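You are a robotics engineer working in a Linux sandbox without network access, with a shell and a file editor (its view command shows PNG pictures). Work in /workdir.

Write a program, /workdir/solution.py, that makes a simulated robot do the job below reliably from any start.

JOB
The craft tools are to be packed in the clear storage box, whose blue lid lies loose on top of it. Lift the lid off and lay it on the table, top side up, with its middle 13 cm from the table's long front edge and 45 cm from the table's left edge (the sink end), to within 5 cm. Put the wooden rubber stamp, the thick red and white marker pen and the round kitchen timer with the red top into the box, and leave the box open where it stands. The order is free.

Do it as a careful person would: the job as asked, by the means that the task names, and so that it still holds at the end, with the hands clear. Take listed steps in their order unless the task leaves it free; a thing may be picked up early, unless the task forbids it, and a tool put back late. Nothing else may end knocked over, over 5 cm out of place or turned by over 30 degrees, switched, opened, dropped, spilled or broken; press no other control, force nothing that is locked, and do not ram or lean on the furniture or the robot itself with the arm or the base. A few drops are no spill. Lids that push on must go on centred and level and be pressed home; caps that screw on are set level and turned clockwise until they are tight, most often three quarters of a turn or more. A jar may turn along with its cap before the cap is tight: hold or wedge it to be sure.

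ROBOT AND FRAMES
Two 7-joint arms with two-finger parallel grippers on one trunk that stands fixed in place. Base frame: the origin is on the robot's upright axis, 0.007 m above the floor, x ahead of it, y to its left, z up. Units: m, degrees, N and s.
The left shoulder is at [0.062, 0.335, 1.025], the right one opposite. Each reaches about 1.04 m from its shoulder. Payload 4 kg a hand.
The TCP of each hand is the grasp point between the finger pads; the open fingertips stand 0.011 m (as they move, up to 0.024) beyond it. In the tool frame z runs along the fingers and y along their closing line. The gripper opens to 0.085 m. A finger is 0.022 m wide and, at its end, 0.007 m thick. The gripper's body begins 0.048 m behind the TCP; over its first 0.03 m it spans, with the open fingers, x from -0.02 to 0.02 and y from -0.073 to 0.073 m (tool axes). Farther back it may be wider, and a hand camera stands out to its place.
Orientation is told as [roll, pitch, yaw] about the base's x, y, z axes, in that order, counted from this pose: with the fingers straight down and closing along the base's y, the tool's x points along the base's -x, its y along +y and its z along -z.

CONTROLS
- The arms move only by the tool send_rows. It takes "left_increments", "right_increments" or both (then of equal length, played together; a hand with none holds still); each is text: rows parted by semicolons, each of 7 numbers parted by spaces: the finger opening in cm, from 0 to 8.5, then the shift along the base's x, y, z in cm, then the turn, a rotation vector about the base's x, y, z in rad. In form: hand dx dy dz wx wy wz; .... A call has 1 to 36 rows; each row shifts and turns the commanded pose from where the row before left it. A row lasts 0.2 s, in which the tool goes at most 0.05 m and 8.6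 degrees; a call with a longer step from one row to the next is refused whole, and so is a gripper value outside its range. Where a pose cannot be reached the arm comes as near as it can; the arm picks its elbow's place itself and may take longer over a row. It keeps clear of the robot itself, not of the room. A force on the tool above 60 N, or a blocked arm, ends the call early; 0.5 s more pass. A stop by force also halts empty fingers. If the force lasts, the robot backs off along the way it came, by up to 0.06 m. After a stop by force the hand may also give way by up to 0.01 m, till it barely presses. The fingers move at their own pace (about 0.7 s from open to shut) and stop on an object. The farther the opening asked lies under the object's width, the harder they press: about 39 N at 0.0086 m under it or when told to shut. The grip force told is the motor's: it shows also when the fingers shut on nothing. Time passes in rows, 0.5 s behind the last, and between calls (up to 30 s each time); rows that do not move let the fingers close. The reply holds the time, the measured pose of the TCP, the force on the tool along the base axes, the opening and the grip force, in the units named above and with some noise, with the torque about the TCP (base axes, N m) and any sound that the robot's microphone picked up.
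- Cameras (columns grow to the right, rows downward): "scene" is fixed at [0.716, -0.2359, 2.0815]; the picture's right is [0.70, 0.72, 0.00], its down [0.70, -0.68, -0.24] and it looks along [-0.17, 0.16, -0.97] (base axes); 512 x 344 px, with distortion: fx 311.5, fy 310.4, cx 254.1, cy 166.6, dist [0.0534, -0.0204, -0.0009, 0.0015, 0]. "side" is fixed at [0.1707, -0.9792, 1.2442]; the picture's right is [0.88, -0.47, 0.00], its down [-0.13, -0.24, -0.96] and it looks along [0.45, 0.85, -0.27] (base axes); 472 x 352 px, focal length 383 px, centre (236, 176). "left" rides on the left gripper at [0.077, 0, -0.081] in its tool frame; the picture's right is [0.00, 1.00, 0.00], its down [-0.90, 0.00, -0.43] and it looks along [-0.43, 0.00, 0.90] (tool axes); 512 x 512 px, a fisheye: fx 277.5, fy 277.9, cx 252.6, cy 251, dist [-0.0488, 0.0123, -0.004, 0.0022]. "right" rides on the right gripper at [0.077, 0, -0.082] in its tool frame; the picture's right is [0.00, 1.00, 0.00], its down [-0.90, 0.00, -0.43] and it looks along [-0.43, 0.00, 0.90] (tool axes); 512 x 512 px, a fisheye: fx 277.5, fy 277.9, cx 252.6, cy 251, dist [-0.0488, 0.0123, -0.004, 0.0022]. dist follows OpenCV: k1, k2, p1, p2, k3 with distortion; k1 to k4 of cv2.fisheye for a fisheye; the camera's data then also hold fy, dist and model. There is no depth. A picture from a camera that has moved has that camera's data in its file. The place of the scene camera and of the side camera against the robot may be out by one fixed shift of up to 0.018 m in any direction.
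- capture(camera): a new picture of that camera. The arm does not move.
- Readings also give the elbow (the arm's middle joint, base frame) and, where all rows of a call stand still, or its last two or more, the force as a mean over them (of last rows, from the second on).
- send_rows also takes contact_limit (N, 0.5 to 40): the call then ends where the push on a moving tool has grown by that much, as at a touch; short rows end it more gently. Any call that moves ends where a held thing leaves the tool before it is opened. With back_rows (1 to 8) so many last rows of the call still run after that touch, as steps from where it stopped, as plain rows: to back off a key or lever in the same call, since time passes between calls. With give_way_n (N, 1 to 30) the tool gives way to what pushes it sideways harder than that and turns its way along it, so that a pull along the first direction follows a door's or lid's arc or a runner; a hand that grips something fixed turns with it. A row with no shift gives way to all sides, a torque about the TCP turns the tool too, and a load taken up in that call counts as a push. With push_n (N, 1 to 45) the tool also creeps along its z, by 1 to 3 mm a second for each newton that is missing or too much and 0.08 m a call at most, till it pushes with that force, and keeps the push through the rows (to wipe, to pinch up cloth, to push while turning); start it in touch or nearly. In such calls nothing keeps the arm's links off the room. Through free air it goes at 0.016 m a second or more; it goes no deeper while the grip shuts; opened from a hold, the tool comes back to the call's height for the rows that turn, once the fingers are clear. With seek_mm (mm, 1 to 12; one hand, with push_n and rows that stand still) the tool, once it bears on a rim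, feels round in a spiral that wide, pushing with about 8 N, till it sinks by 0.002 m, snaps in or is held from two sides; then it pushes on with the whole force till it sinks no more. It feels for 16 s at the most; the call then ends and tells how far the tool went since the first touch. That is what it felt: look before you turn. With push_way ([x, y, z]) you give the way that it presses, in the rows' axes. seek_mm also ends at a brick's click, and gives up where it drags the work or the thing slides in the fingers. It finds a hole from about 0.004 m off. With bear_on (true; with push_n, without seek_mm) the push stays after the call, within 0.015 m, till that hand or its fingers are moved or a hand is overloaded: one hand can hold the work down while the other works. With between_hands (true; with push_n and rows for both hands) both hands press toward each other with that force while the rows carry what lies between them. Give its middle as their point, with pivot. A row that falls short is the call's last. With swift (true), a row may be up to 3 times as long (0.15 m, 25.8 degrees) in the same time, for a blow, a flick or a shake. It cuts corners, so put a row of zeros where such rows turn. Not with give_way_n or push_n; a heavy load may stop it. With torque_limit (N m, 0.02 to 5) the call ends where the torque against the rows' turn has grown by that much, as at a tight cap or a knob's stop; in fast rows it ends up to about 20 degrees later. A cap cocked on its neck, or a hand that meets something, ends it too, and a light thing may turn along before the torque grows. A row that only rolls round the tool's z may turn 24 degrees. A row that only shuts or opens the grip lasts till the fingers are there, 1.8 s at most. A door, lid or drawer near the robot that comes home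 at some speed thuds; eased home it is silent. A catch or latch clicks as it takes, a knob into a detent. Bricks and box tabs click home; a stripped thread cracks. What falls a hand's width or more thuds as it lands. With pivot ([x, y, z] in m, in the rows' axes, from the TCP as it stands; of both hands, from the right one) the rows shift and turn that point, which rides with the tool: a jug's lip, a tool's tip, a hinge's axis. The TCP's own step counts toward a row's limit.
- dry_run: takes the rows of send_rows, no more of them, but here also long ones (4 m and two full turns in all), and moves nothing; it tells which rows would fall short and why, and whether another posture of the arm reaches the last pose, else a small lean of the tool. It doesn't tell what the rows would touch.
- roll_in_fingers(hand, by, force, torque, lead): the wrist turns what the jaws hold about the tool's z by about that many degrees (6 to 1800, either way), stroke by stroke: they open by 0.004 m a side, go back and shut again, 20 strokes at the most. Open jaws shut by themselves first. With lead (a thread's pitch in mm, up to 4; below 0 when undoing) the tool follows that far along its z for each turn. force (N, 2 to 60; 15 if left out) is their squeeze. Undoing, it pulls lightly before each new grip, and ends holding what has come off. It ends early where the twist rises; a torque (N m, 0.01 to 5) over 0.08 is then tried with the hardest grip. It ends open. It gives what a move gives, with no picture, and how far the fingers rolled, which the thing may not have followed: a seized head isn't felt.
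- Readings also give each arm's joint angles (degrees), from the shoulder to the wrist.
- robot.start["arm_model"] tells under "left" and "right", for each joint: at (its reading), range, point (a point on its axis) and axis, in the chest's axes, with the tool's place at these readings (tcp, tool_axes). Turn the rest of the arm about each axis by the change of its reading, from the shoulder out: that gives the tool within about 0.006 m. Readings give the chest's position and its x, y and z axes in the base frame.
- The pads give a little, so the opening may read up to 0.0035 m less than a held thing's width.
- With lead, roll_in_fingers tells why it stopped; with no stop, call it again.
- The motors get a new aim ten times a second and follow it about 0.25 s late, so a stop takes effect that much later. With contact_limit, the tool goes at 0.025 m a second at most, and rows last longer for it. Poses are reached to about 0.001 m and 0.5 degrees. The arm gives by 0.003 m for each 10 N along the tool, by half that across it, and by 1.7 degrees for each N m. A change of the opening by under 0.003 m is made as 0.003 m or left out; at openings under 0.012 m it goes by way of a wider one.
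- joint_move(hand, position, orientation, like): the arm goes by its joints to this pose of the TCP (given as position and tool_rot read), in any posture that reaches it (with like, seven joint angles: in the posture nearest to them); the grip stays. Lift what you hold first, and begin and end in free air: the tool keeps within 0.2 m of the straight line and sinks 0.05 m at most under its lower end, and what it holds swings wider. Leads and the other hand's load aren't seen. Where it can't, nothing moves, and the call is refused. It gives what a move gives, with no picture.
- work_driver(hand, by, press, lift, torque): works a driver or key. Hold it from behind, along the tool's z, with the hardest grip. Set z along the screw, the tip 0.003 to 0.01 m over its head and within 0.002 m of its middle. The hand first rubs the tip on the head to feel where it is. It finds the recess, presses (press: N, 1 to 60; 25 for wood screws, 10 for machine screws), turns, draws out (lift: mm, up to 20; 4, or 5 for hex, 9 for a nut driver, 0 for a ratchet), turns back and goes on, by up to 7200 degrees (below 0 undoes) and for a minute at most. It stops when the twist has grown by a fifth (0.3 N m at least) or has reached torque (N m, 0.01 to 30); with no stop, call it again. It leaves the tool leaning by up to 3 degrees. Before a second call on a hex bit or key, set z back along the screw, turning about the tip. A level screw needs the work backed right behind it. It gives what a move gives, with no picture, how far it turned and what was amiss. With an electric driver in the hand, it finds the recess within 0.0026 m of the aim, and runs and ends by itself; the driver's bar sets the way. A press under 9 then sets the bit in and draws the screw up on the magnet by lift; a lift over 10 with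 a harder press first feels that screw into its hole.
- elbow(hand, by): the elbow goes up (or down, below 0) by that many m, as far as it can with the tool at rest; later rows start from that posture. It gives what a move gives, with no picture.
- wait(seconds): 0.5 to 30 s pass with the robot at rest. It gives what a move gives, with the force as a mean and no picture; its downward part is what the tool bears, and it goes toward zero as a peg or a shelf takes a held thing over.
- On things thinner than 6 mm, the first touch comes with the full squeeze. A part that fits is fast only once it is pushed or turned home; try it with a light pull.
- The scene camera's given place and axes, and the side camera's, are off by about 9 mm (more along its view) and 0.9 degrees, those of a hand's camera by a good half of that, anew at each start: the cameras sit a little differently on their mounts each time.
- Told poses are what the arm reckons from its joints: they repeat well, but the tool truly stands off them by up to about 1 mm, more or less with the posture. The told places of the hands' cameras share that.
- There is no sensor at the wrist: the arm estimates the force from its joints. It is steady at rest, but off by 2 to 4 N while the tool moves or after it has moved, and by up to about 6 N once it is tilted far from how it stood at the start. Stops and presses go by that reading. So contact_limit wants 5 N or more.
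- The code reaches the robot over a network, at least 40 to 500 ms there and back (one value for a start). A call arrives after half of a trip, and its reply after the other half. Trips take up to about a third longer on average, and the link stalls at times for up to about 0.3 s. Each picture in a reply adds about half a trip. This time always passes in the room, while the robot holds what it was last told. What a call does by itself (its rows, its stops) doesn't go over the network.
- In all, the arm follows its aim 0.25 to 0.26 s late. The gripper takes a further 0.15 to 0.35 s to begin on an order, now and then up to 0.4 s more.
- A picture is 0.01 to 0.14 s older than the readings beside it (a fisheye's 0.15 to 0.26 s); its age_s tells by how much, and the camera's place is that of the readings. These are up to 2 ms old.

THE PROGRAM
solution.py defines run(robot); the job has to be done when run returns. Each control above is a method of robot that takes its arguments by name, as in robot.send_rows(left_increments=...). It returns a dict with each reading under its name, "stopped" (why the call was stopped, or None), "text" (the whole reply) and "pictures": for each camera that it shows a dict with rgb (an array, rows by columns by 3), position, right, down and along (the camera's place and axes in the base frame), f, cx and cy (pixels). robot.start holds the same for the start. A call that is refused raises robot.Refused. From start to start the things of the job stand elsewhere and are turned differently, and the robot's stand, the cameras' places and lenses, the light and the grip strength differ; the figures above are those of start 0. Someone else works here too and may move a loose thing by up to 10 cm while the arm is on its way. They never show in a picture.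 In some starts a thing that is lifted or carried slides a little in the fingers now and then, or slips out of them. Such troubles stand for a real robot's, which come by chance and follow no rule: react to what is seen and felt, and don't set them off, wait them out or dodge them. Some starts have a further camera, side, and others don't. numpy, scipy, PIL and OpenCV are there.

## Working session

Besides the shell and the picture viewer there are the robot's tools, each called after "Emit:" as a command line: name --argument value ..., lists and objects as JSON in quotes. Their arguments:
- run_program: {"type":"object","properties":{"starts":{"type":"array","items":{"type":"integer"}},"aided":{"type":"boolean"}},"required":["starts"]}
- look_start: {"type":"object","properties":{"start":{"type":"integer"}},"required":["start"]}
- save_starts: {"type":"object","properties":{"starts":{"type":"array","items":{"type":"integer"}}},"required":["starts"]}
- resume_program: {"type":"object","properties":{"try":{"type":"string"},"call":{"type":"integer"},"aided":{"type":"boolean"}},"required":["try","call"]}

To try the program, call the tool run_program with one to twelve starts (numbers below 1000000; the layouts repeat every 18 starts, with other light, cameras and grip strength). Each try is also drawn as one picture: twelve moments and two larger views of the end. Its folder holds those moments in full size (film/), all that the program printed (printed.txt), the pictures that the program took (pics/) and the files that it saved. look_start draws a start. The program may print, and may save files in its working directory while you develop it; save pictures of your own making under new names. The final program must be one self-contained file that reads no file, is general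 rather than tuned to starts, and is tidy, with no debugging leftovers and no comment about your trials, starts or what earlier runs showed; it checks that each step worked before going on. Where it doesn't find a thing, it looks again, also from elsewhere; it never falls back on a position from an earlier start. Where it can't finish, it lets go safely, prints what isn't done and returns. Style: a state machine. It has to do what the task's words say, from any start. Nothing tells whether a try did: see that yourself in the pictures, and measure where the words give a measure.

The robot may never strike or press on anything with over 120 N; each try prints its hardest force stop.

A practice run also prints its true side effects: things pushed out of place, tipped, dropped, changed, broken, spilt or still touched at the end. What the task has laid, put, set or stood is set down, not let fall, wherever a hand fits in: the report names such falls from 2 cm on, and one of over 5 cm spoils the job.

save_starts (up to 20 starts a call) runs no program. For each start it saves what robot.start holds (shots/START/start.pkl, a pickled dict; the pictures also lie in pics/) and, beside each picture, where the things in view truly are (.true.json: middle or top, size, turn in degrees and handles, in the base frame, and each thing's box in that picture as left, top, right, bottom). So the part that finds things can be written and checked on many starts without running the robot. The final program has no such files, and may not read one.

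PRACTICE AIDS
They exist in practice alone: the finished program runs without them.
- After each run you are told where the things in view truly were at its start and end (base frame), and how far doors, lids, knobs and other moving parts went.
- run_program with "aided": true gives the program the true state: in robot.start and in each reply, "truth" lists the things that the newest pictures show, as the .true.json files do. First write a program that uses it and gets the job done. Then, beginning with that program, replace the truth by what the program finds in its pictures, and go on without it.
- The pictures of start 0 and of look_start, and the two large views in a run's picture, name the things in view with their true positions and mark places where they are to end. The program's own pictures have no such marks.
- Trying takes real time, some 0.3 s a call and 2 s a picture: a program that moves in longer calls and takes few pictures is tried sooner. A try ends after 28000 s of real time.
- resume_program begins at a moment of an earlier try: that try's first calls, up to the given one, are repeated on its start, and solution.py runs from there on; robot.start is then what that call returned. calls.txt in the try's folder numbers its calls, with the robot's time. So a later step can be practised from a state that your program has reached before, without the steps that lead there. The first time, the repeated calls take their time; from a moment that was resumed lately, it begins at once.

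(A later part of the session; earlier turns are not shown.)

```bash
cd /workdir && cat src/g_job.py dev/spy.py
```

```text
# ------------------------------------------------------- the state machine

# Places of a hand's camera, from the lid on the box or from the foot of the box.
PARKING = {"left": (0.42, 0.36, 1.35), "right": (0.42, -0.36, 1.35)}
LID_LOOKOUTS = {"right": [(-0.17, -0.25, 0.31), (0.02, -0.48, 0.22)],
                "left": [(-0.17, 0.22, 0.31), (0.04, 0.42, 0.26),
                         (-0.10, 0.70, 0.26), (-0.20, 0.0, 0.31)]}
TOOL_LOOKOUTS = [(-0.08, -0.10, 0.52), (-0.02, -0.32, 0.45), (0.0, -0.56, 0.42)]
SIDESTEPS = [(0, 0, 0), (0.05, -0.04, 0.02), (-0.04, 0.05, 0.02), (0.10, 0.04, 0)]

LEAST_FIT = {"patch": 0.55, "lid": 0.3, "box": 0.05, "table": 0.18, "tool": 0.25}
MOST_SETBACKS, MOST_VAIN_LOOKS, MOST_STEPS = 20, 4, 150


class Job:
    """Each state is a method that does one step, checks it and returns the next state."""

    def __init__(self, robot):
        self.robot = robot
        readings = dict(robot.start)
        self.left, self.right = Arm(robot, "left", readings), Arm(robot, "right", readings)
        self.lid = self.box = self.table = None
        self.lid_grip = self.lid_rest = None
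        self.lid_entry, self.lid_way = [], []
        self.lid_laid = False
        self.loose, self.packed = {}, {}
        self.tool = self.take = self.put = None
        self.handled, self.doubted = set(), []
        self.setbacks = self.vain_looks = 0

    def run(self):
        state = self.find_lid
        for _ in range(MOST_STEPS):
            state = self.step(state)
            if state is None or self.setbacks > MOST_SETBACKS or self.vain_looks > MOST_VAIN_LOOKS:
                break
        if state is not None:
            self.step(self.recover)
        self.report()

    def step(self, state):
        try:
            return state()
        except (Setback, self.robot.Refused) as setback:
            print("Setback in %s: %s" % (state.__name__, setback))
            self.setbacks += 1
            return self.recover

    def report(self):
        undone = [] if self.lid_laid else ["the lid does not lie at its place"]
        undone += ["the %s was not seen in the box" % name for name in RESTS
                   if name not in self.packed]
        print("Not done: %s." % "; ".join(undone) if undone else "The job is done.")

    def require_seen(self, condition, what):
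        self.vain_looks += not condition
        require(condition, "%s could not be made out" % what)

    def lookout(self, arm, eye):
        """The pose for a look from about there; it changes with every look in vain."""
        return viewpoint(arm.hand, np.add(eye, SIDESTEPS[self.vain_looks % len(SIDESTEPS)]))

    # ---- the lid

    def find_lid(self):
        """Spots the lid from afar, on the box or on the table."""
        views = [View(self.robot.capture(camera="scene")["pictures"]["scene"])]
        if self.setbacks:
            views += [self.left.look(), self.right.look()]
        heights = [USUAL_TABLE_HEIGHT + BOX_HEIGHT]
        if self.table is not None:
            heights = [self.table[2], self.table[2] + BOX_HEIGHT]
        places = grid(np.arange(0.3, 0.9, 0.02), np.arange(-0.5, 0.8, 0.02), heights,
                      spread(84 * DEG, 12 * DEG))
        self.lid, fit = max((spot_lid(view, places) for view in views), key=lambda spot: spot[1])
        self.require_seen(fit > LEAST_FIT["patch"], "the lid")
        return self.survey if self.lid[2] == heights[-1] else self.slide_lid

    def survey(self):
        """Measures the cameras' mounts, the lid, the box and the table from several sides."""
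        views = []
        for arm in (self.right, self.left):
            shots = []
            for eye in self.lid[:3] + LID_LOOKOUTS[arm.hand]:
                move = arm.go if shots else arm.swing_to
                move(self.lookout(arm, eye))
                shots.append(arm.shot())
            arm.mount = find_mount(shots[:3])
            views += [hand_view(shot, arm.mount) for shot in shots]
        close = sorted(views, key=lambda view: abs(view.eye[1] - self.lid[1]))[:3]
        lid, fit = fit_lid(close, self.lid)
        self.require_seen(fit > LEAST_FIT["lid"], "the lid")
        close = [view.without(solid=lid_solid(lid)) for view in close]
        box, fit = fit_box(close, lid - [0, 0, BOX_HEIGHT, 0], 0.06 + 0.05 * (self.setbacks > 0))
        self.require_seen(fit > LEAST_FIT["box"], "the box")
        both = np.vstack([lid_solid(lid), box_solid(box)])
        table, fit = fit_table([view.without(solid=both) for view in views], box)
        self.require_seen(fit > LEAST_FIT["table"], "the table's edges")
        self.lid, self.box, self.table = lid, box, table
        return self.reach_lid

    def reach_lid(self):
        """Brings the left hand before the lid's near end and measures the lid from there."""
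        arm = self.left
        self.lid_grip = choose_lid_hold(self.lid)
        arm.swing_to(Pose(np.array([0.45, 0.06, self.lid[2] + 0.18]), level(0)), wrist_back=True)
        for room in (0, 0.005, 0.01, 0.02, 0.03, 0.04, 0.05):
            before = roomy_lid_hold(self.lid, *self.lid_grip, -0.02, 25 * DEG, room)
            way = way_round_shoulder(arm.pose, shifted(before, 0.1 * UP), 4)
            way += [shifted(before, 0.07 * UP), before]
            if arm.can_follow(way):
                break
        views = []
        for stretch in (way[:-1], way[-1:]):
            arm.follow(stretch)
            views.append(arm.look())
            lid, fit = fit_lid(views, self.lid, 0.03, 0.01)
            require(fit > LEAST_FIT["lid"] and np.linalg.norm((lid - self.lid)[:3]) < 0.02,
                    "the lid is not where it was")
            self.lid_entry = way[-3:]
        self.lid = lid
        self.box[2] = self.table[2] = lid[2] - BOX_HEIGHT
        return self.draw_lid

    def draw_lid(self):
        """Draws the lid out as far as the lower finger needs to get under it."""
        arm = self.left
        overhang = LID_HALF[0] - BOX_HALF[0] + to_local(self.lid, self.box[:3])[0]
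        lack = finger_depth(self.lid_grip[1]) + 0.008 - overhang
        if lack > 0.002:
            drawn = np.r_[to_base(self.lid, [-lack, 0, 0]), self.lid[3]]
            pinch = roomy_lid_hold(drawn, *self.lid_grip, 0.002)
            arm.follow([moved_along(pinch, drawn, self.lid)], 0.012)
            arm.set_opening(0)
            require(arm.holding, "the fingers missed the lid's edge")
            arm.follow([pinch], 0.008)
            arm.set_opening(LID_OPENING)
            self.lid_entry = [moved_along(pose, self.lid, drawn) for pose in self.lid_entry]
            self.lid = drawn
        return self.grip_lid

    def grip_lid(self):
        arm = self.left
        depths = np.linspace(0.005, full_depth(self.lid_grip[1]), 3)
        arm.follow([roomy_lid_hold(self.lid, *self.lid_grip, depth) for depth in depths], 0.01)
        arm.set_opening(0)
        require(arm.holding and arm.opening < LID_HEIGHT + 0.01, "the fingers missed the lid")
        return self.carry_lid

    def carry_lid(self):
        """Lifts the lid and takes it round the box, to just above its place."""
        arm, hold = self.left, self.left.pose
        self.lid_rest = choose_lid_rest(self.table, self.box, self.lid, hold)
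        end = moved_along(hold, self.lid, self.lid_rest)
        clear = shifted(hold, [max(0.05 - wrist_of(hold)[0], 0), 0,
                               lid_sag(self.lid_grip[1]) + 0.035])
        beside = shifted(end, [0, 0.035, 0.21])
        lift = [hold, shifted(hold, 0.05 * UP), clear]
        across = way_round_shoulder(clear, raised(beside, clear.point[2]))
        down = [beside, shifted(end, 0.14 * UP), shifted(end, 0.04 * UP)]
        self.lid_way = lift + across + down
        arm.follow(lift, 0.012)
        arm.follow(across, 0.03, 5 * DEG)
        arm.follow(down[:2], 0.025)
        arm.follow(down[2:], 0.01)
        require(arm.holding, "the lid slipped out of the hand")
        arm.feel_along([shifted(end, 0.001 * UP)], 10)
        if not arm.is_at(end, 0.012):
            arm.feel_along([shifted(end, 0.001 * UP)], 10)
        require(arm.is_at(end), "something is in the way of the lid")
        return self.leave_lid

    def leave_lid(self):
        """Lets go of the lid on the table and backs away to where the camera sees all of it."""
        arm = self.left
        self.lid, self.lid_entry, self.lid_way = self.lid_rest, [], []
        arm.set_opening(LID_OPENING)
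        arm.follow([backed_off(arm.pose)], 0.015)
        aside = shifted(arm.pose, [0, 0.08, 0.08])
        heading = np.arctan2(aside.axes[1, 2], aside.axes[0, 2])
        arm.follow([aside, Pose(aside.point + 0.21 * UP, level(heading, 45 * DEG))])
        return self.check_lid

    def measure_lid(self):
        """Fits the lid on the table anew; returns the way from its middle to the goal."""
        self.lid, fit = fit_lid([self.left.look()], self.lid, 0.06, 0)
        self.require_seen(fit > LEAST_FIT["lid"], "the lid on the table")
        return to_base(self.table, LID_GOAL) - self.lid[:3]

    def check_lid(self):
        self.lid_laid = False
        require(np.linalg.norm(self.measure_lid()) < LID_SLACK, "the lid lies off its place")
        self.lid_laid, self.vain_looks = True, 0
        return None if len(self.packed) == len(RESTS) else self.find_tools

    def slide_lid(self):
        """Slides a lid that lies on the table to its place, under the shut fingertips."""
        arm = self.left
        arm.go(self.lookout(arm, self.lid[:3] + [-0.03, 0, 0.48]))
        way = self.measure_lid()
        if np.linalg.norm(way) >= LID_SLACK:
            top = self.lid[:3] + (LID_HEIGHT + tip_length(0)) * UP
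            touch = leaned_to_reach("left", Pose(top, downward(0.0)))
            above = leaned_to_reach("left", raised(touch, self.table[2] + TRAVEL_HEIGHT))
            arm.set_opening(0)
            arm.go(above, shifted(touch, 0.02 * UP))
            require(arm.feel_along([shifted(touch, -0.015 * UP)]), "the fingers missed the lid")
            arm.press_along([shifted(arm.pose, way + [0, 0.015, 0])])
            arm.go(shifted(arm.pose, 0.05 * UP), leaned_to_reach("left", shifted(above, way)))
            arm.set_opening(WIDE_OPEN)
            self.lid[:3] += way
            arm.go(self.lookout(arm, self.lid[:3] + [-0.03, 0.1, 0.48]))
        return self.check_lid

    # ---- the tools

    def rests(self, name):
        """The ways in which a tool may rest: any, once it was touched or looked for in vain."""
        return RESTS[name] if name in self.handled or self.vain_looks else RESTS[name][:1]

    def table_points(self, front, back):
        """Points of the table to the right of the box, between two distances from its edge."""
        box_y = to_local(self.table, self.box[:3])[1]
        points = to_base(self.table, grid(np.arange(front, back, 0.006),
                                          np.arange(front - TABLE_LENGTH, box_y, 0.006), [0]))
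        return points[~in_box(self.box, points)]

    def on_table(self, view):
        return view.without(solid=box_solid(self.box)).against(self.table_points(0.02, 0.28))

    def credit(self, thing):
        """A fit, lessened where another tool lies or where a closer look showed nothing."""
        rivals = [*self.loose.values(), *self.packed.values()]
        rivals += [other for other in self.doubted if other.name == thing.name]
        off_table = to_local(self.table, thing.place[:3])[0] < -0.01
        return thing.fit - 0.1 * (off_table + sum(thing.overlaps(other) for other in rivals))

    def find_tools(self):
        """Looks over the box and the table for the tools that are still to be packed."""
        views = []
        for eye in self.box[:3] + TOOL_LOOKOUTS:
            self.right.go(self.lookout(self.right, eye))
            views.append(self.right.look())
        box, fit = fit_box(views[:2], self.box, 0.11)
        self.require_seen(fit > LEAST_FIT["box"], "the box")
        self.box, self.loose = box, {}
        outside = [self.on_table(view) for view in views[1:]]
        inside = [views[0].against(floor_points(box))]
        points = self.table_points(-0.03, 0.32 + 0.14 * min(self.vain_looks, 2))
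        missing = [name for name in RESTS if name not in self.packed]
        for name in missing:
            things = candidates(outside, name, points, self.rests(name))
            if name in self.handled:
                things += candidates(inside, name, floor_points(box), self.rests(name))
            best = max(things, key=self.credit, default=None)
            if best and self.credit(best) > LEAST_FIT["tool"]:
                (self.packed if in_box(box, best.place[:3]) else self.loose)[name] = best
        if len(self.packed) == len(RESTS):
            return self.check_lid
        self.require_seen(self.loose, "the " + " and the ".join(missing))
        return self.choose_tool

    def choose_tool(self):
        """Picks the first tool that leaves the hand enough room, else the one that leaves most."""
        plans = []
        for tool in self.loose.values():
            others = [other for other in self.loose.values() if other is not tool]
            take = choose_take(tool, self.box, others, self.packed.values())
            plans += [(tool, take)] if take and take.room > -0.006 else []
            if take and take.room > 0.012:
                break
        self.vain_looks += not plans
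        require(plans, "the hand cannot get at the " + " or the ".join(self.loose))
        self.tool, self.take = max(plans, key=lambda plan: plan[1].room)
        self.put = None
        return self.reach_tool

    def reach_tool(self):
        """Comes down over the tool and measures it from there."""
        arm, tool, views = self.right, self.tool, []
        for pose in (self.take.high, self.take.near):
            arm.go(pose)
            views.append(self.on_table(arm.look()))
        seen = fit_thing(views, tool.name, tool.place[:3], 0.025, self.rests(tool.name))
        if seen.fit < LEAST_FIT["tool"]:
            self.doubted.append(tool)
            raise Setback("the %s is not where it seemed to be" % tool.name)
        change = np.r_[(seen.place - tool.place)[:3], wrap(seen.place[3] - tool.place[3], np.pi)]
        self.tool = self.loose[tool.name] = seen
        if seen.rest is not tool.rest or np.linalg.norm(change * [1, 1, 1, 0.06]) > 0.02:
            arm.go(self.take.high)
            return self.choose_tool
        end, near = (moved_along(pose, tool.place, tool.place + change)
                     for pose in (self.take.end, self.take.near))
        self.take = self.take._replace(end=end, near=leaned_to_reach("right", near))
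        return self.grip_tool

    def grip_tool(self):
        arm, tool, end = self.right, self.tool, self.take.end
        self.handled.add(tool.name)
        arm.asked_opening = min(tool.rest.width + GRIP_GAP, WIDE_OPEN)
        arm.follow([self.take.near])
        if arm.feel_along([end]):
            require(arm.is_at(end, 0.01), "the fingers struck on something")
            arm.follow([shifted(arm.pose, 0.006 * UP)])
        arm.set_opening(0)
        require(abs(arm.opening - tool.rest.width + 0.002) < 0.008,
                "the fingers missed the %s" % tool.name)
        self.vain_looks = 0
        return self.carry_tool

    def carry_tool(self):
        """Takes the tool over the rim, to just above its place in the box."""
        arm, take, hold = self.right, self.take, self.right.pose
        self.put = put = plan_put(self.tool, hold, self.box, self.packed.values())
        require(put, "the box is out of reach")
        arm.follow([take.near, *way_between("right", take.near, take.high, 3),
                    *way_between("right", take.high, put.high),
                    *way_between("right", put.high, put.near, 3),
                    shifted(put.end, 0.025 * UP)], 0.035)
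        require(arm.holding, "the %s slipped out of the hand" % self.tool.name)
        self.tool = self.tool.carried(hold, put.end)
        return self.set_tool_down

    def set_tool_down(self):
        """Lowers the tool till it bears, lets go, and sees that it stayed there."""
        arm, tool, put = self.right, self.tool, self.put
        below = shifted(put.end, -BOX_FILLING * UP)
        arm.feel_along([below])
        if arm.pose.point[2] > put.end.point[2] + 0.008:
            arm.feel_along([below])
        arm.set_opening(arm.opening + RELEASE_GAP)
        arm.follow([put.near], 0.02)
        view = arm.look().against(floor_points(self.box))
        arm.go(put.high)
        arm.set_opening(WIDE_OPEN)
        seen = fit_thing([view], tool.name, tool.place[:3], 0.04, RESTS[tool.name])
        require(seen.fit > LEAST_FIT["tool"], "the %s is not where it was set down" % tool.name)
        self.packed[tool.name] = seen
        return self.find_tools

    # ---- after a setback

    def recover(self):
        """Frees the hand that was at work, and takes up the job by looking again."""
        if self.lid_laid:
            self.free_right_hand()
            return self.find_tools
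        self.free_left_hand()
        for arm in (self.right, self.left):
            arm.swing_to(self.lookout(arm, PARKING[arm.hand]))
        return self.find_lid

    def free_left_hand(self):
        """Lays a held lid back on the box, and brings the open hand up clear of it."""
        arm = self.left
        if arm.holding and self.lid_way and not arm.is_at(self.lid_way[0]):
            gaps = [np.linalg.norm(pose.point - arm.pose.point) for pose in self.lid_way[1:]]
            arm.follow(self.lid_way[np.argmin(gaps) + 1:0:-1], 0.02, 5 * DEG)
            arm.feel_along(self.lid_way[:1], 10)
        if arm.holding:
            arm.set_opening(LID_OPENING)
        entry, self.lid_entry, self.lid_way = self.lid_entry, [], []
        if entry and arm.is_at(entry[-1], 0.12):
            arm.follow(entry[::-1], 0.015)
        height = max(USUAL_TABLE_HEIGHT + BOX_HEIGHT + 0.18, arm.pose.point[2])
        arm.follow([leaned_to_reach("left", raised(arm.pose, height))])
        arm.set_opening(WIDE_OPEN)

    def free_right_hand(self):
        """Sets a held tool back where it was taken, and brings the open hand up above the rim."""
        arm = self.right
        if arm.holding and not arm.is_at(self.take.end):
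            self.rise()
            arm.go(self.take.high, self.take.near, step=0.03)
            arm.feel_along([self.take.end])
        arm.set_opening(arm.opening + RELEASE_GAP)
        self.rise()
        arm.set_opening(WIDE_OPEN)

    def rise(self):
        """Takes the right hand up by the way on which it came down."""
        here = self.right.pose.point
        plans = [plan for plan in (self.take, self.put) if plan]
        if plans and here[2] < plans[0].high.point[2] - 0.01:
            plan = min(plans, key=lambda plan: np.linalg.norm((plan.end.point - here)[:2]))
            self.right.go(*[pose for pose in (plan.near, plan.high) if pose.point[2] > here[2]])


def run(robot):
    Job(robot).run()


import pickle,time,traceback
np.set_printoptions(precision=4,suppress=True,linewidth=200)
LINES=[]
def say(*a): LINES.append(' '.join(map(str,a)))
class Spy:
    def __init__(s,r): s.r=r; s.start=r.start; s.Refused=r.Refused; s.read=dict(r.start); s.log=[]; s.tag='start'; s.n=0; s.watch='box lid'
    def __getattr__(s,name):
        def call(**kw):
            s.n+=1; rep=getattr(s.r,name)(**kw); s.read.update(rep)
            if name=='capture':
                c=kw['camera']; s.log.append(dict(tag=s.tag,n=s.n,camera=c,picture=rep['pictures'][c],truth=rep.get('truth'),read={k:v for k,v in s.read.items() if k.startswith(c)})); say('  ',s.n,'capture',c,'#%d'%(len(s.log)-1))
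            elif name!='dry_run':
                h=kw.get('hand') or ('left' if 'left_increments' in kw else 'right')
                t={t['name']:t for t in rep.get('truth',[])}.get(s.watch,{})
                say('  ',s.n,h[0],rep['time_s'],rep[h+'_position'],'F',rep[h+'_wrist_force'],rep[h+'_opening'],rep[h+'_grasp_force'],*[t.get(k,'') for k in('centre','yaw','tilt')],(rep['stopped'] or '')[:90],rep.get('heard') or '')
            return rep
        return call
def _wrap(name,show):
    f=globals()[name]
    def g(*a,**k):
        t=time.time(); r=f(*a,**k); say('   >',name,show(r),'%.1fs'%(time.time()-t)); return r
    globals()[name]=g
def _th(t): return '%s r%d %s %.2f'%(t.name[:3],[r is t.rest for r in RESTS[t.name]].index(True),t.place.round(3),t.fit)
for _n in('spot_lid','fit_lid','fit_box','fit_table'): _wrap(_n,lambda r:'%s %.2f'%r)
for _n in('find_mount','choose_lid_hold','choose_lid_rest'): _wrap(_n,str)
_wrap('candidates',lambda r:[_th(t) for t in sorted(r,key=lambda t:-t.fit)[:3]])
_wrap('choose_take',lambda r:r and 'cost %.2f room %.3f %s'%(r.cost,r.room,r.end.axes[:,2].round(2)))
class SpyJob(Job):
    def step(self,state):
        self.robot.tag=state.__name__; self.robot.watch=self.tool.name if self.lid_laid and self.tool else 'box lid'
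        say('STATE',state.__name__,_th(self.tool) if self.tool and 'tool' in state.__name__ and 'find' not in state.__name__ else '',[_th(t) for t in self.packed.values()] if state.__name__=='find_tools' else '')
        n=self.setbacks; nxt=Job.step(self,state)
        if self.setbacks>n: say('SETBACK')
        if state.__name__=='carry_tool' and self.put: say('   put room %.3f cost %.2f'%(self.put.room,self.put.cost))
        return nxt
def run(robot):
    r=Spy(robot); j=SpyJob(r)
    try: j.run()
    except Exception: print(traceback.format_exc())
    finally:
        open('trace.txt','w').write('\n'.join(LINES)+'\n')
        pickle.dump(dict(log=r.log,start=r.start,mounts=dict(left=j.left.mount,right=j.right.mount),box=j.box,table=j.table,lid=j.lid),open('log.pkl','wb'))
```

```bash
cd /workdir && cat dev/data.py dev/run2.sh dev/t_lid3.py; ls runs/020_start6; cat /tmp/x.py | head -60; cat runs/020_start6/printed.txt | head -60
```

```text
import glob,pickle,sys,time,os
for _f in sorted(glob.glob('src/[a-f]*.py')): exec(open(_f).read())
np.set_printoptions(precision=1,suppress=True,linewidth=220)
from PIL import Image,ImageDraw
LOGS=[f for f in sorted(glob.glob('runs/01[1257]_*/log.pkl')) if f.split('/')[1] not in('011_start15','012_start15','015_start123')]
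def load(f):
    d=pickle.load(open(f,'rb')); T={t['name']:t for t in d['start'].get('truth',[])}
    for e in d['log']:
        T={**T,**{t['name']:t for t in e['truth'] or []}}; e['T']=T
    return d
def tool_of(read,h): return Pose(np.array(read[h+'_position']),Rotation.from_euler('xyz',read[h+'_tool_rot'],degrees=True).as_matrix()@FINGERS_DOWN)
def shot_of(e):
    h=e['camera']; return Shot(e['picture'],tool_of(e['read'],h),e['read'][h+'_opening'])
def view_of(e,mounts=None):
    if e['camera'] in('scene','side'): return View(e['picture'])
    return hand_view(shot_of(e),mounts[e['camera']] if mounts else np.zeros(4))
def first(d,tag): return next((e for e in d['log'] if e['tag']==tag),None)
def place_of(t):
    y=t['yaw']*DEG
    if t['name']=='storage box': y+=np.pi/2
    return np.array([*t['centre'][:2],t['foot_top_z'][0],wrap(y,np.pi)])
def crop(rgb,px,r,size):
    return Image.fromarray(rgb).crop((int(px[0])-r,int(px[1])-r,int(px[0])+r,int(px[1])+r)).resize((size,size),Image.BICUBIC)
def sheet(ims,n,out='/tmp/m.png'):
    w=max(i.width for i in ims);h=max(i.height for i in ims); M=Image.new('RGB',(n*w,-(-len(ims)//n)*h))
    for i,im in enumerate(ims): M.paste(im,((i%n)*w,(i//n)*h))
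    M.save(out)
def dots(v,sets,scale=1):
    im=Image.fromarray(v.rgb); im=im.resize((int(im.width*scale),int(im.height*scale)),Image.BICUBIC); dr=ImageDraw.Draw(im)
    for pts,c in sets:
        for p in (v.project(np.asarray(pts).reshape(-1,3))+0.5)*scale-0.5: dr.point((round(p[0]),round(p[1])),c)
    return im
def mounts_of(f,d):
    c=f.replace('log.pkl','mounts.pkl')
    if not os.path.exists(c):
        pickle.dump({h:find_mount([shot_of(first(d,t)) for t in tags]) for h,tags in (('left',['L1','L3']),('right',['R1','R2']))},open(c,'wb'))
    return pickle.load(open(c,'rb'))
def heat(A,k=8):
    A=np.asarray(A); return Image.fromarray(cv2.applyColorMap((np.clip(A/A.max(),0,1)*255).astype(np.uint8),cv2.COLORMAP_JET)[...,::-1]).resize((A.shape[1]*k,A.shape[0]*k),0)

def err(a,b): return np.r_[(a-b)[:3]*1000,wrap(a[3]-b[3],np.pi)/DEG]
def table_of(d):
    leaf=d['log'][-1]['T']['wooden table leaf']; t=np.array([*leaf['top'],wrap((leaf['yaw']+90)*DEG,np.pi)]); t[:3]=to_base(t,[-0.15,0.83,0]); return t
def overlay(v,things,r=60,size=360,at=None):
    c=v.project(things[0].place[:3]+0.02*UP if at is None else at); im=crop(v.rgb,c,r,size); dr=ImageDraw.Draw(im); k=size/(2*r)
    for th,col in zip(things,[(0,255,0),(0,0,255),(255,255,0),(0,255,255)]):
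        for p in (silhouette(v,th.rest,th.place)[0]-[int(c[0])-r,int(c[1])-r]+0.5)*k: dr.ellipse((p[0]-1,p[1]-1,p[0]+1,p[1]+1),col)
    dr.text((3,3),' '.join('%.2f'%t.fit for t in things),(255,255,255))
    return im
def strip(tb,box,lo=0.01,hi=0.29,step=0.006):
    pts=to_base(tb,grid(np.arange(lo,hi,step),np.arange(-1.66+lo,-0.9,step),[0])); return pts[rectangle_distance(to_local(box,pts),*BOX_HALF,0)>0]
def tool_view(d,m,t):
    e=t if isinstance(t,dict) else first(d,t); box=place_of(e['T']['storage box'])
    return view_of(e,m).without(solid=box_solid(box)).against(strip(table_of(d),box,step=0.015))
export OMP_NUM_THREADS=1 OPENBLAS_NUM_THREADS=1
s=$1; shift
(python $s 0 "$@" > /tmp/a.txt 2>&1 & python $s 1 "$@" > /tmp/b.txt 2>&1; wait); cat /tmp/a.txt /tmp/b.txt | sed 's/np.float64//g'
exec(open('dev/data.py').read())
ims=[]
for f in sorted(glob.glob('runs/019*/log.pkl')):
    d=load(f); m=d['mounts']; es=[e for e in d['log'] if e['tag']=='reach_lid'][:2]
    if not es: continue
    i=[e['n'] for e in d['log']].index(es[0]['n']); sv=[view_of(e,m) for e in d['log'][i-6:i]]
    tr=place_of(es[0]['T']['box lid']); vs=[view_of(e,m) for e in es]; close=[sv[0],sv[2],sv[5]]
    a=fit_lid(close,tr); b=fit_lid(vs,a[0],0.012,0.009); c=fit_lid(vs[:1],a[0],0.012,0.009); e=fit_lid(vs[:1],a[0]+[.04,.0,0,0],0.012,0.009);g=fit_lid(vs[:1],a[0]+[.0,.04,0,0],0.012,0.009)
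    print(f[9:-8],*[x for r in(a,b,c,e,g) for x in(err(r[0],tr),'%.2f'%r[1])])
    if f[14:-8] in('6','7'):
        for v in vs:
            im=Image.fromarray(v.rgb); dr=ImageDraw.Draw(im)
            for p,col in((b[0],(0,255,0)),(tr,(255,255,0))):
                for q in slab_trace(v,p[None],LID_HALF,LID_CORNER,0,LID_HEIGHT-.0015).pixels[0]: dr.ellipse((q[0]-.7,q[1]-.7,q[0]+.7,q[1]+.7),col)
            ims.append(im.crop((100,0,420,400)).resize((640,800),Image.BICUBIC))
        if f[14:-8]=='6': ims.append(Image.fromarray((255*np.dstack([np.abs(v.maps['edges'])]*2+[v.maps['blue']])).astype(np.uint8)).crop((100,0,420,400)).resize((640,800)))
sheet(ims[:3],3)
calls.txt
film
film.png
printed.txt
solution.py

def run(robot):
    j=Job(robot); a=j.left
    old=robot.send_rows
    class P:
        start=robot.start; Refused=robot.Refused
        def send_rows(s,**k):
            r=old(**k); rows=np.array([[float(x) for x in l.split()] for l in k['left_increments'].split(';')])
            print('SENT',len(rows),rows[0,0],rows[:,1:].sum(0).round(3)); print('  ',r['time_s'],r['left_position'],r['left_tool_rot'],r['left_wrist_force'],r['left_moment'],r['left_opening'],r['left_joint angles'],{k:v for k,v in r.items() if 'reach' in k or 'gave' in k or 'note' in k}, [k for k in r if k not in robot.start]); return r
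    a.robot=P()
    j.lid=np.array([0.63,-0.0655,1.0215,-0.1]); j.box=np.array([0.5983,-0.0512,0.7795,-0.1163]); j.lid_grip=(0,0)
    j.draw_lid(); a.set_opening(0.06); j.grip_lid(); a.set_opening(0)
SENT 5 8.5 [ 3.379 -1.623 -0.545 -0.043 -0.431  0.008]
   50.7 [0.4331, -0.0463, 1.0333] [89.9, -0.2, -95.9] [-1.0, 1.8, -6.0] [-0.03, -0.88, -0.13] 0.0851 [80.1, 41.4, 1.3, 125.4, -73.8, -85.3, -77.8] {} []
SENT 2 0.0 [0. 0. 0. 0. 0. 0.]
   52.8 [0.4324, -0.0459, 1.0409] [91.0, -0.3, -95.8] [-2.5, 2.6, 5.6] [0.07, -1.27, -0.33] 0.0233 [80.4, 41.2, 1.6, 125.4, -73.8, -86.2, -77.7] {} ['left_mean force', 'right_mean force']
SENT 7 0.0 [-4.664e+00  4.910e-01 -7.650e-01  7.000e-03  1.700e-02  1.000e-03]
   54.8 [0.3891, -0.0404, 1.0363] [91.1, -0.1, -95.6] [3.2, -0.3, 13.7] [0.04, -1.84, -0.01] 0.0233 [85.6, 41.8, -0.8, 127.2, -80.5, -89.8, -79.1] {} []
SENT 2 6.0 [0. 0. 0. 0. 0. 0.]
   57.3 [0.391, -0.0405, 1.0417] [92.3, -0.4, -95.5] [-2.1, 1.3, -6.2] [0.02, -0.96, -0.26] 0.0599 [85.7, 41.9, -0.2, 127.1, -80.1, -90.6, -79.5] {'left hand out of reach, approached as far as the arm can': "row 1 (row 1: the arm can't take that pose from this posture; short by 0.0 m and 4.0 degrees)"} ['left_mean force', 'left hand out of reach, approached as far as the arm can', 'right_mean force']
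SENT 2 6.0 [0. 0. 0. 0. 0. 0.]
   58.4 [0.391, -0.0405, 1.0418] [92.3, -0.4, -95.5] [-2.1, 1.2, -6.3] [0.02, -0.96, -0.25] 0.0599 [85.7, 41.9, -0.2, 127.1, -80.1, -90.6, -79.5] {} ['left_mean force', 'right_mean force']
SENT 6 6.0 [ 3.655 -0.469 -0.855  0.011  0.039 -0.004]
   60.2 [0.4213, -0.0463, 1.0213] [90.6, 0.2, -96.0] [-3.1, 1.8, 3.5] [-0.11, -0.83, -0.22] 0.0614 [81.8, 43.9, 1.2, 125.9, -75.2, -87.1, -80.2] {} []
SENT 2 0.0 [0. 0. 0. 0. 0. 0.]
   61.8 [0.4188, -0.0464, 1.0377] [93.4, -0.4, -95.5] [-10.6, 3.4, 31.6] [0.19, -2.07, -0.3] 0.0237 [82.7, 43.9, 1.9, 125.4, -75.7, -89.4, -80.3] {} ['left_mean force', 'right_mean force']
SENT 2 0.0 [0. 0. 0. 0. 0. 0.]
   62.7 [0.4189, -0.0464, 1.0378] [93.4, -0.4, -95.5] [-10.3, 3.3, 31.8] [0.19, -2.08, -0.31] 0.0237 [82.7, 43.9, 1.9, 125.4, -75.6, -89.4, -80.3] {} ['left_mean force', 'right_mean force']
```

```bash
cd /workdir && cat runs/019_start8/trace.txt | cut -c1-220
```

```text
STATE find_lid  
   1 capture scene #0
   > spot_lid [ 0.6    -0.06    1.022  -0.2094] 0.88 0.4s
STATE survey  
   2 r 9.7 [0.3891, -0.31, 1.2282] F [0.1, -1.7, 0.0] 0.0853 0.1 [0.576, -0.054, 1.028] 167.0 0  
   3 capture right #1
   4 r 13.4 [0.5782, -0.5405, 1.1373] F [-0.7, -0.9, 0.3] 0.0853 0.0 [0.576, -0.054, 1.028] 167.0 0  
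   5 capture right #2
   > find_mount [0.0009 0.0044 0.     0.0037] 0.4s
   6 l 24.4 [0.389, 0.1599, 1.228] F [1.6, -0.9, 1.0] 0.0853 0.2 [0.576, -0.054, 1.028] 167.0 0  
   7 capture left #3
   8 l 28.1 [0.5988, 0.3612, 1.1769] F [-0.4, -1.2, 1.7] 0.0853 0.1 [0.576, -0.054, 1.028] 167.0 0  
   9 capture left #4
   10 l 31.9 [0.458, 0.6389, 1.1788] F [-0.3, -1.1, 1.8] 0.0853 0.0 [0.576, -0.054, 1.028] 167.0 0  
   11 capture left #5
   12 l 37.0 [0.3589, -0.0597, 1.2271] F [0.5, -2.2, 1.0] 0.0853 0.1 [0.576, -0.054, 1.028] 167.0 0  
   13 capture left #6
   > find_mount [-0.0081  0.0005 -0.0045 -0.0125] 1.0s
   > fit_lid [ 0.5765 -0.055   1.017  -0.2176] 0.56 0.7s
   > fit_box [ 0.556  -0.051   0.775  -0.2313] 0.11 0.7s
   > fit_table [ 0.4905  0.8549  0.775  -0.0794] 0.48 1.0s
STATE reach_lid  
   > choose_lid_hold [0. 0.] 0.0s
   14 l 49.9 [0.45, 0.0598, 1.1969] F [1.9, 0.2, 4.2] 0.0853 0.0 [0.576, -0.054, 1.028] 167.0 0  
   16 l 52.1 [0.3608, -0.0072, 1.0984] F [2.0, -1.5, 4.5] 0.0853 0.1 [0.576, -0.054, 1.028] 167.0 0  
   17 capture left #7
   > fit_lid [ 0.578  -0.0655  1.0105 -0.2057] 0.47 0.2s
   18 l 54.1 [0.3629, -0.0077, 1.029] F [0.4, -2.3, 3.5] 0.0853 0.0 [0.576, -0.054, 1.028] 167.0 0  
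   19 capture left #8
   > fit_lid [ 0.5745 -0.0525  1.017  -0.2082] 0.46 0.1s
STATE draw_lid  
   20 l 56.5 [0.3805, -0.012, 1.029] F [2.2, -0.4, 5.5] 0.0853 0.0 [0.576, -0.054, 1.028] 167.0 0  
   21 l 58.9 [0.3807, -0.0118, 1.0291] F [3.0, 0.0, 5.1] 0.0232 35.9 [0.576, -0.054, 1.028] 167.0 0  
   22 l 60.8 [0.3481, -0.004, 1.0286] F [1.8, -1.3, 4.4] 0.0232 35.9 [0.543, -0.047, 1.028] 167.0 0  
   23 l 62.8 [0.3484, -0.0049, 1.0284] F [2.6, -0.9, 3.7] 0.0605 0.0 [0.544, -0.047, 1.028] 167.0 0  
STATE grip_lid  
   24 l 64.7 [0.3897, -0.013, 1.0291] F [1.1, -1.5, 4.3] 0.0605 0.0 [0.544, -0.047, 1.028] 167.0 0  
   25 l 66.7 [0.3895, -0.013, 1.03] F [2.8, -1.1, 7.9] 0.0259 27.0 [0.544, -0.047, 1.028] 167.0 0  
STATE carry_lid  
   > choose_lid_rest [ 0.5645  0.3976  0.775  -0.3586] 0.1s
   26 l 70.7 [0.3896, -0.0134, 1.1791] F [2.7, -0.7, 1.1] 0.0259 26.7 [0.544, -0.048, 1.176] 167.0 0  
   27 l 77.5 [0.4179, 0.4877, 1.1812] F [1.6, -2.0, 1.9] 0.0259 27.2 [0.565, 0.431, 1.179] 159.0 0  
   28 l 80.9 [0.4189, 0.4526, 0.9277] F [1.5, -0.6, 0.6] 0.0259 27.1 [0.566, 0.395, 0.926] 159.0 0  
   29 l 83.8 [0.418, 0.4525, 0.8282] F [3.3, -1.3, 2.9] 0.0259 26.5 [0.565, 0.395, 0.826] 159.0 0  
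   30 l 86.6 [0.4176, 0.4531, 0.7891] F [2.8, -1.3, 1.7] 0.0259 26.7 [0.565, 0.396, 0.787] 159.0 0  
STATE leave_lid  
   31 l 88.3 [0.4176, 0.4531, 0.7892] F [2.7, -0.5, 3.0] 0.0605 0.0 [0.565, 0.395, 0.786] 159.0 0  
   32 l 90.5 [0.3375, 0.4826, 0.7886] F [2.8, -1.2, 2.6] 0.0605 0.1 [0.565, 0.395, 0.786] 159.0 0  
   33 l 93.5 [0.3382, 0.5625, 1.0791] F [1.0, -3.8, 2.2] 0.0605 0.0 [0.565, 0.395, 0.786] 159.0 0  
STATE check_lid  
   34 capture left #9
   > fit_lid [ 0.566   0.3941  0.775  -0.3699] 0.64 0.1s
STATE find_tools  []
   35 r 97.4 [0.4354, -0.1503, 1.1911] F [1.2, -1.9, 0.3] 0.0853 0.0 [0.565, 0.395, 0.786] 159.0 0  
   36 capture right #10
   37 r 100.0 [0.4957, -0.372, 1.1206] F [-0.2, -1.9, 0.0] 0.0853 0.0 [0.565, 0.395, 0.786] 159.0 0  
   38 capture right #11
   39 r 103.8 [0.5141, -0.6104, 1.0905] F [-1.7, -1.5, 0.6] 0.0853 0.1 [0.565, 0.395, 0.786] 159.0 0  
   40 capture right #12
   > fit_box [ 0.555  -0.0507  0.775  -0.2251] 0.24 2.5s
   > candidates ['mar r0 [ 0.448 -0.354  0.775  4.531] 0.64', 'mar r0 [ 0.448 -0.354  0.775  4.531] 0.64', 'mar r0 [ 0.584 -0.481  0.775  1.588] 0.07'] 12.6s
   > candidates ['kit r0 [ 0.558 -0.437  0.775  0.   ] 0.48', 'kit r0 [ 0.558 -0.437  0.775  0.   ] 0.48', 'kit r0 [ 0.436 -0.4    0.775  0.   ] 0.11'] 1.4s
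   > candidates ['rub r0 [ 0.455 -0.576  0.775  2.334] 0.38', 'rub r0 [ 0.455 -0.576  0.775  2.323] 0.38', 'rub r0 [ 0.672 -0.83   0.775  3.043] 0.22'] 10.6s
STATE choose_tool  
   > choose_take cost 0.19 room 0.053 [ 0.  0. -1.] 0.2s
STATE reach_tool mar r0 [ 0.448 -0.354  0.775  4.531] 0.64 
   41 r 120.6 [0.4823, -0.3665, 1.1126] F [0.7, -2.3, -0.3] 0.0853 0.1 [0.45, -0.354, 0.784] -99.0 0  
   42 capture right #13
   43 r 123.3 [0.4476, -0.3547, 0.8854] F [0.7, -0.8, 1.3] 0.0853 0.0 [0.45, -0.354, 0.784] -99.0 0  
   44 capture right #14
STATE grip_tool mar r0 [ 0.451 -0.353  0.775  4.542] 0.65 
   45 r 125.3 [0.4512, -0.3528, 0.886] F [-0.5, -1.4, 0.5] 0.0532 0.0 [0.45, -0.354, 0.784] -99.0 0  
   46 r 130.5 [0.4513, -0.3531, 0.7998] F [1.0, -1.0, 2.3] 0.0532 0.1 [0.45, -0.354, 0.784] -99.0 0  
   47 r 132.4 [0.4514, -0.353, 0.8001] F [0.9, -1.0, 2.3] 0.0165 35.8 [0.45, -0.354, 0.784] -100.0 0  
STATE carry_tool mar r0 [ 0.451 -0.353  0.775  4.542] 0.65 
   48 r 140.4 [0.5541, -0.051, 1.1109] F [0.8, -2.8, 1.0] 0.0165 36.0 [0.556, -0.051, 1.094] 61.0 0  
   49 r 143.0 [0.5539, -0.0512, 0.8645] F [0.1, -1.1, -0.9] 0.0165 35.8 [0.555, -0.051, 0.848] 60.0 0  
   put room 0.048 cost 0.09
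STATE set_tool_down mar r0 [ 0.555 -0.05   0.815  7.335] 0.65 
   50 r 145.5 [0.5549, -0.0505, 0.8403] F [0.3, -1.5, 2.7] 0.0165 36.4 [0.557, -0.05, 0.823] 60.0 0 stopped in row 9 (right hand): the force on the tool changed by as much as was asked; the  
   51 r 147.2 [0.5549, -0.0504, 0.8403] F [0.5, -1.4, 2.3] 0.0351 0.1 [0.557, -0.05, 0.823] 60.0 0  
   52 r 149.2 [0.5555, -0.0512, 0.925] F [0.8, -1.2, -0.8] 0.0351 0.0 [0.557, -0.05, 0.823] 60.0 0  
   53 capture right #15
   54 r 151.8 [0.5547, -0.0507, 1.1125] F [-0.1, -1.5, -0.9] 0.0351 0.0 [0.557, -0.05, 0.823] 60.0 0  
   55 r 153.8 [0.5546, -0.0506, 1.1123] F [-0.1, -1.6, -0.9] 0.0853 0.0 [0.557, -0.05, 0.823] 60.0 0  
STATE find_tools  ['mar r0 [ 0.555 -0.05   0.815  1.045] 0.62']
   56 r 157.6 [0.4338, -0.1497, 1.1915] F [1.3, -0.8, -1.3] 0.0853 0.0 [0.557, -0.05, 0.823] 60.0 0  
   57 capture right #16
   58 r 160.2 [0.4931, -0.3716, 1.1218] F [-0.2, -1.4, 0.0] 0.0853 0.1 [0.557, -0.05, 0.823] 60.0 0  
   59 capture right #17
   60 r 164.0 [0.5138, -0.6096, 1.0898] F [-1.2, -1.1, 0.5] 0.0853 0.1 [0.557, -0.05, 0.823] 60.0 0  
   61 capture right #18
   > fit_box [ 0.5545 -0.0507  0.775  -0.2213] 0.24 4.8s
   > candidates ['kit r0 [ 0.558 -0.436  0.775  0.   ] 0.49', 'kit r0 [ 0.558 -0.436  0.775  0.   ] 0.49', 'kit r0 [ 0.748 -0.367  0.775  0.   ] 0.09'] 1.5s
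   > candidates ['rub r0 [ 0.455 -0.576  0.775  2.345] 0.43', 'rub r0 [ 0.455 -0.576  0.775  2.345] 0.43', 'rub r0 [ 0.67  -0.829  0.775  3.087] 0.22'] 12.2s
STATE choose_tool mar r0 [ 0.555 -0.05   0.815  7.335] 0.65 
   > choose_take cost 0.00 room 0.092 [ 0.  0. -1.] 1.5s
STATE reach_tool kit r0 [ 0.558 -0.436  0.775  0.   ] 0.49 
   62 r 173.3 [0.5583, -0.4359, 1.1124] F [0.5, -1.6, 1.3] 0.0853 0.0 [0.56, -0.437, 0.792] 158.0 0  
   63 capture right #19
   64 r 175.9 [0.5584, -0.4369, 0.8835] F [-0.2, -2.2, 0.8] 0.0853 0.1 [0.56, -0.437, 0.792] 158.0 0  
   65 capture right #20
STATE grip_tool kit r0 [ 0.559 -0.437  0.775  0.   ] 0.68 
   66 r 177.6 [0.5585, -0.4371, 0.884] F [-0.3, -2.2, 0.5] 0.0853 0.0 [0.56, -0.437, 0.792] 158.0 0  
   67 r 182.8 [0.5587, -0.4364, 0.7988] F [0.5, -2.1, 1.8] 0.0853 0.0 [0.56, -0.437, 0.792] 158.0 0  
   68 r 185.0 [0.5587, -0.4364, 0.7988] F [0.2, -1.7, 1.6] 0.0616 36.1 [0.56, -0.437, 0.792] 158.0 0  
STATE carry_tool kit r0 [ 0.559 -0.437  0.775  0.   ] 0.68 
   69 r 193.2 [0.5765, -0.1374, 0.9227] F [0.3, -1.3, -1.5] 0.0616 35.5 [0.576, -0.136, 0.916] -62.0 0  
   70 r 194.6 [0.5762, -0.1379, 0.8632] F [0.5, -0.8, -0.8] 0.0616 36.3 [0.576, -0.137, 0.856] -62.0 0  
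   put room 0.015 cost 1.09
STATE set_tool_down kit r0 [ 0.576 -0.138  0.815  2.443] 0.68 
   71 r 197.0 [0.5768, -0.137, 0.8388] F [1.0, -1.0, 1.8] 0.0616 35.4 [0.576, -0.136, 0.832] -61.0 0 stopped in row 8 (right hand): the force on the tool changed by as much as was asked; the  
   72 r 198.5 [0.5768, -0.1371, 0.8388] F [1.0, -1.1, 1.8] 0.0807 0.0 [0.576, -0.136, 0.832] -61.0 0  
   73 r 200.5 [0.5753, -0.138, 0.9242] F [0.5, -1.2, -0.1] 0.0807 0.0 [0.576, -0.136, 0.832] -61.0 0  
   74 capture right #21
   75 r 203.1 [0.5754, -0.1379, 1.1119] F [1.0, -1.5, -0.4] 0.0807 0.1 [0.576, -0.136, 0.832] -61.0 0  
   76 r 204.7 [0.5754, -0.1378, 1.1118] F [1.0, -1.6, -0.4] 0.0853 0.0 [0.576, -0.136, 0.832] -61.0 0  
STATE find_tools  ['mar r0 [ 0.555 -0.05   0.815  1.045] 0.62', 'kit r0 [ 0.576 -0.137  0.815  0.   ] 0.62']
   77 r 210.1 [0.4337, -0.1514, 1.1913] F [1.5, -0.8, -0.6] 0.0853 0.0 [0.576, -0.136, 0.832] -61.0 0  
   78 capture right #22
   79 r 212.9 [0.4937, -0.3713, 1.1205] F [0.6, -2.1, -0.6] 0.0853 0.1 [0.576, -0.136, 0.832] -61.0 0  
   80 capture right #23
   81 r 216.7 [0.5125, -0.6102, 1.0903] F [0.2, -0.4, 0.8] 0.0853 0.1 [0.576, -0.136, 0.832] -61.0 0  
   82 capture right #24
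   > fit_box [ 0.5545 -0.0507  0.775  -0.2238] 0.24 4.3s
   > candidates ['rub r0 [ 0.455 -0.576  0.775  2.356] 0.39', 'rub r0 [ 0.455 -0.576  0.775  2.356] 0.38', 'rub r0 [ 0.67  -0.829  0.775  3.043] 0.24'] 6.4s
STATE choose_tool kit r0 [ 0.576 -0.138  0.815  2.443] 0.68 
   > choose_take cost 0.05 room 0.272 [-0.15  0.09 -0.98] 0.7s
STATE reach_tool rub r0 [ 0.455 -0.576  0.775  2.356] 0.39 
   83 r 225.2 [0.4555, -0.5763, 1.1122] F [1.0, -1.7, -0.6] 0.0853 0.1 [0.458, -0.577, 0.813] 135.0 0  
   84 capture right #25
   85 r 227.8 [0.4545, -0.5753, 0.9161] F [0.7, -0.1, 0.9] 0.0853 0.0 [0.458, -0.577, 0.813] 135.0 0  
   86 capture right #26
STATE grip_tool rub r0 [ 0.457 -0.575  0.775  2.345] 0.49 
   87 r 230.2 [0.457, -0.5757, 0.9168] F [0.0, -0.5, 0.2] 0.0624 0.1 [0.458, -0.577, 0.813] 135.0 0  
   88 r 235.3 [0.4573, -0.576, 0.8313] F [0.9, -1.8, 1.2] 0.0624 0.0 [0.458, -0.577, 0.813] 135.0 0  
   89 r 237.3 [0.4572, -0.5758, 0.8311] F [0.9, -1.7, 1.5] 0.0251 35.9 [0.458, -0.577, 0.814] 135.0 0  
STATE carry_tool rub r0 [ 0.457 -0.575  0.775  2.345] 0.49 
   90 r 245.3 [0.5323, 0.0367, 0.8961] F [0.9, -2.2, 0.0] 0.0251 35.8 [0.533, 0.035, 0.878] 95.0 0  
   put room 0.020 cost 0.88
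STATE set_tool_down rub r0 [0.533 0.036 0.815 1.647] 0.49 
   91 r 248.0 [0.5326, 0.0364, 0.8711] F [0.4, -1.3, 2.4] 0.0251 35.8 [0.533, 0.035, 0.853] 95.0 0 stopped in row 9 (right hand): the force on the tool changed by as much as was asked; the  
   92 r 249.6 [0.5326, 0.0364, 0.871] F [0.3, -0.9, 1.8] 0.044 0.0 [0.533, 0.035, 0.853] 95.0 0  
   93 r 251.5 [0.5335, 0.036, 0.9558] F [-1.1, -0.6, -0.7] 0.044 0.0 [0.533, 0.035, 0.853] 95.0 0  
   94 capture right #27
   95 r 254.1 [0.5322, 0.0358, 1.1126] F [0.9, -0.9, -1.4] 0.044 0.1 [0.533, 0.035, 0.853] 95.0 0  
   96 r 255.8 [0.5326, 0.0356, 1.1116] F [1.2, -1.5, -0.7] 0.0853 0.0 [0.533, 0.035, 0.853] 95.0 0  
STATE find_tools  ['mar r0 [ 0.555 -0.05   0.815  1.045] 0.62', 'kit r0 [ 0.576 -0.137  0.815  0.   ] 0.62', 'rub r0 [0.533 0.036 0.815 1.658] 0.46']
   97 r 260.3 [0.4331, -0.1503, 1.1912] F [1.0, -0.5, -1.1] 0.0853 0.2 [0.533, 0.035, 0.853] 95.0 0  
   98 capture right #28
   99 r 263.0 [0.4935, -0.3709, 1.1209] F [1.0, -2.1, 0.9] 0.0853 0.0 [0.533, 0.035, 0.853] 95.0 0  
   100 capture right #29
   101 r 266.9 [0.5142, -0.611, 1.0908] F [0.6, 0.2, 0.9] 0.0853 0.0 [0.533, 0.035, 0.853] 95.0 0  
   102 capture right #30
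   > fit_box [ 0.5548 -0.051   0.775  -0.2226] 0.24 3.2s
STATE check_lid  
   103 capture left #31
   > fit_lid [ 0.566   0.3941  0.775  -0.3674] 0.65 0.1s
```

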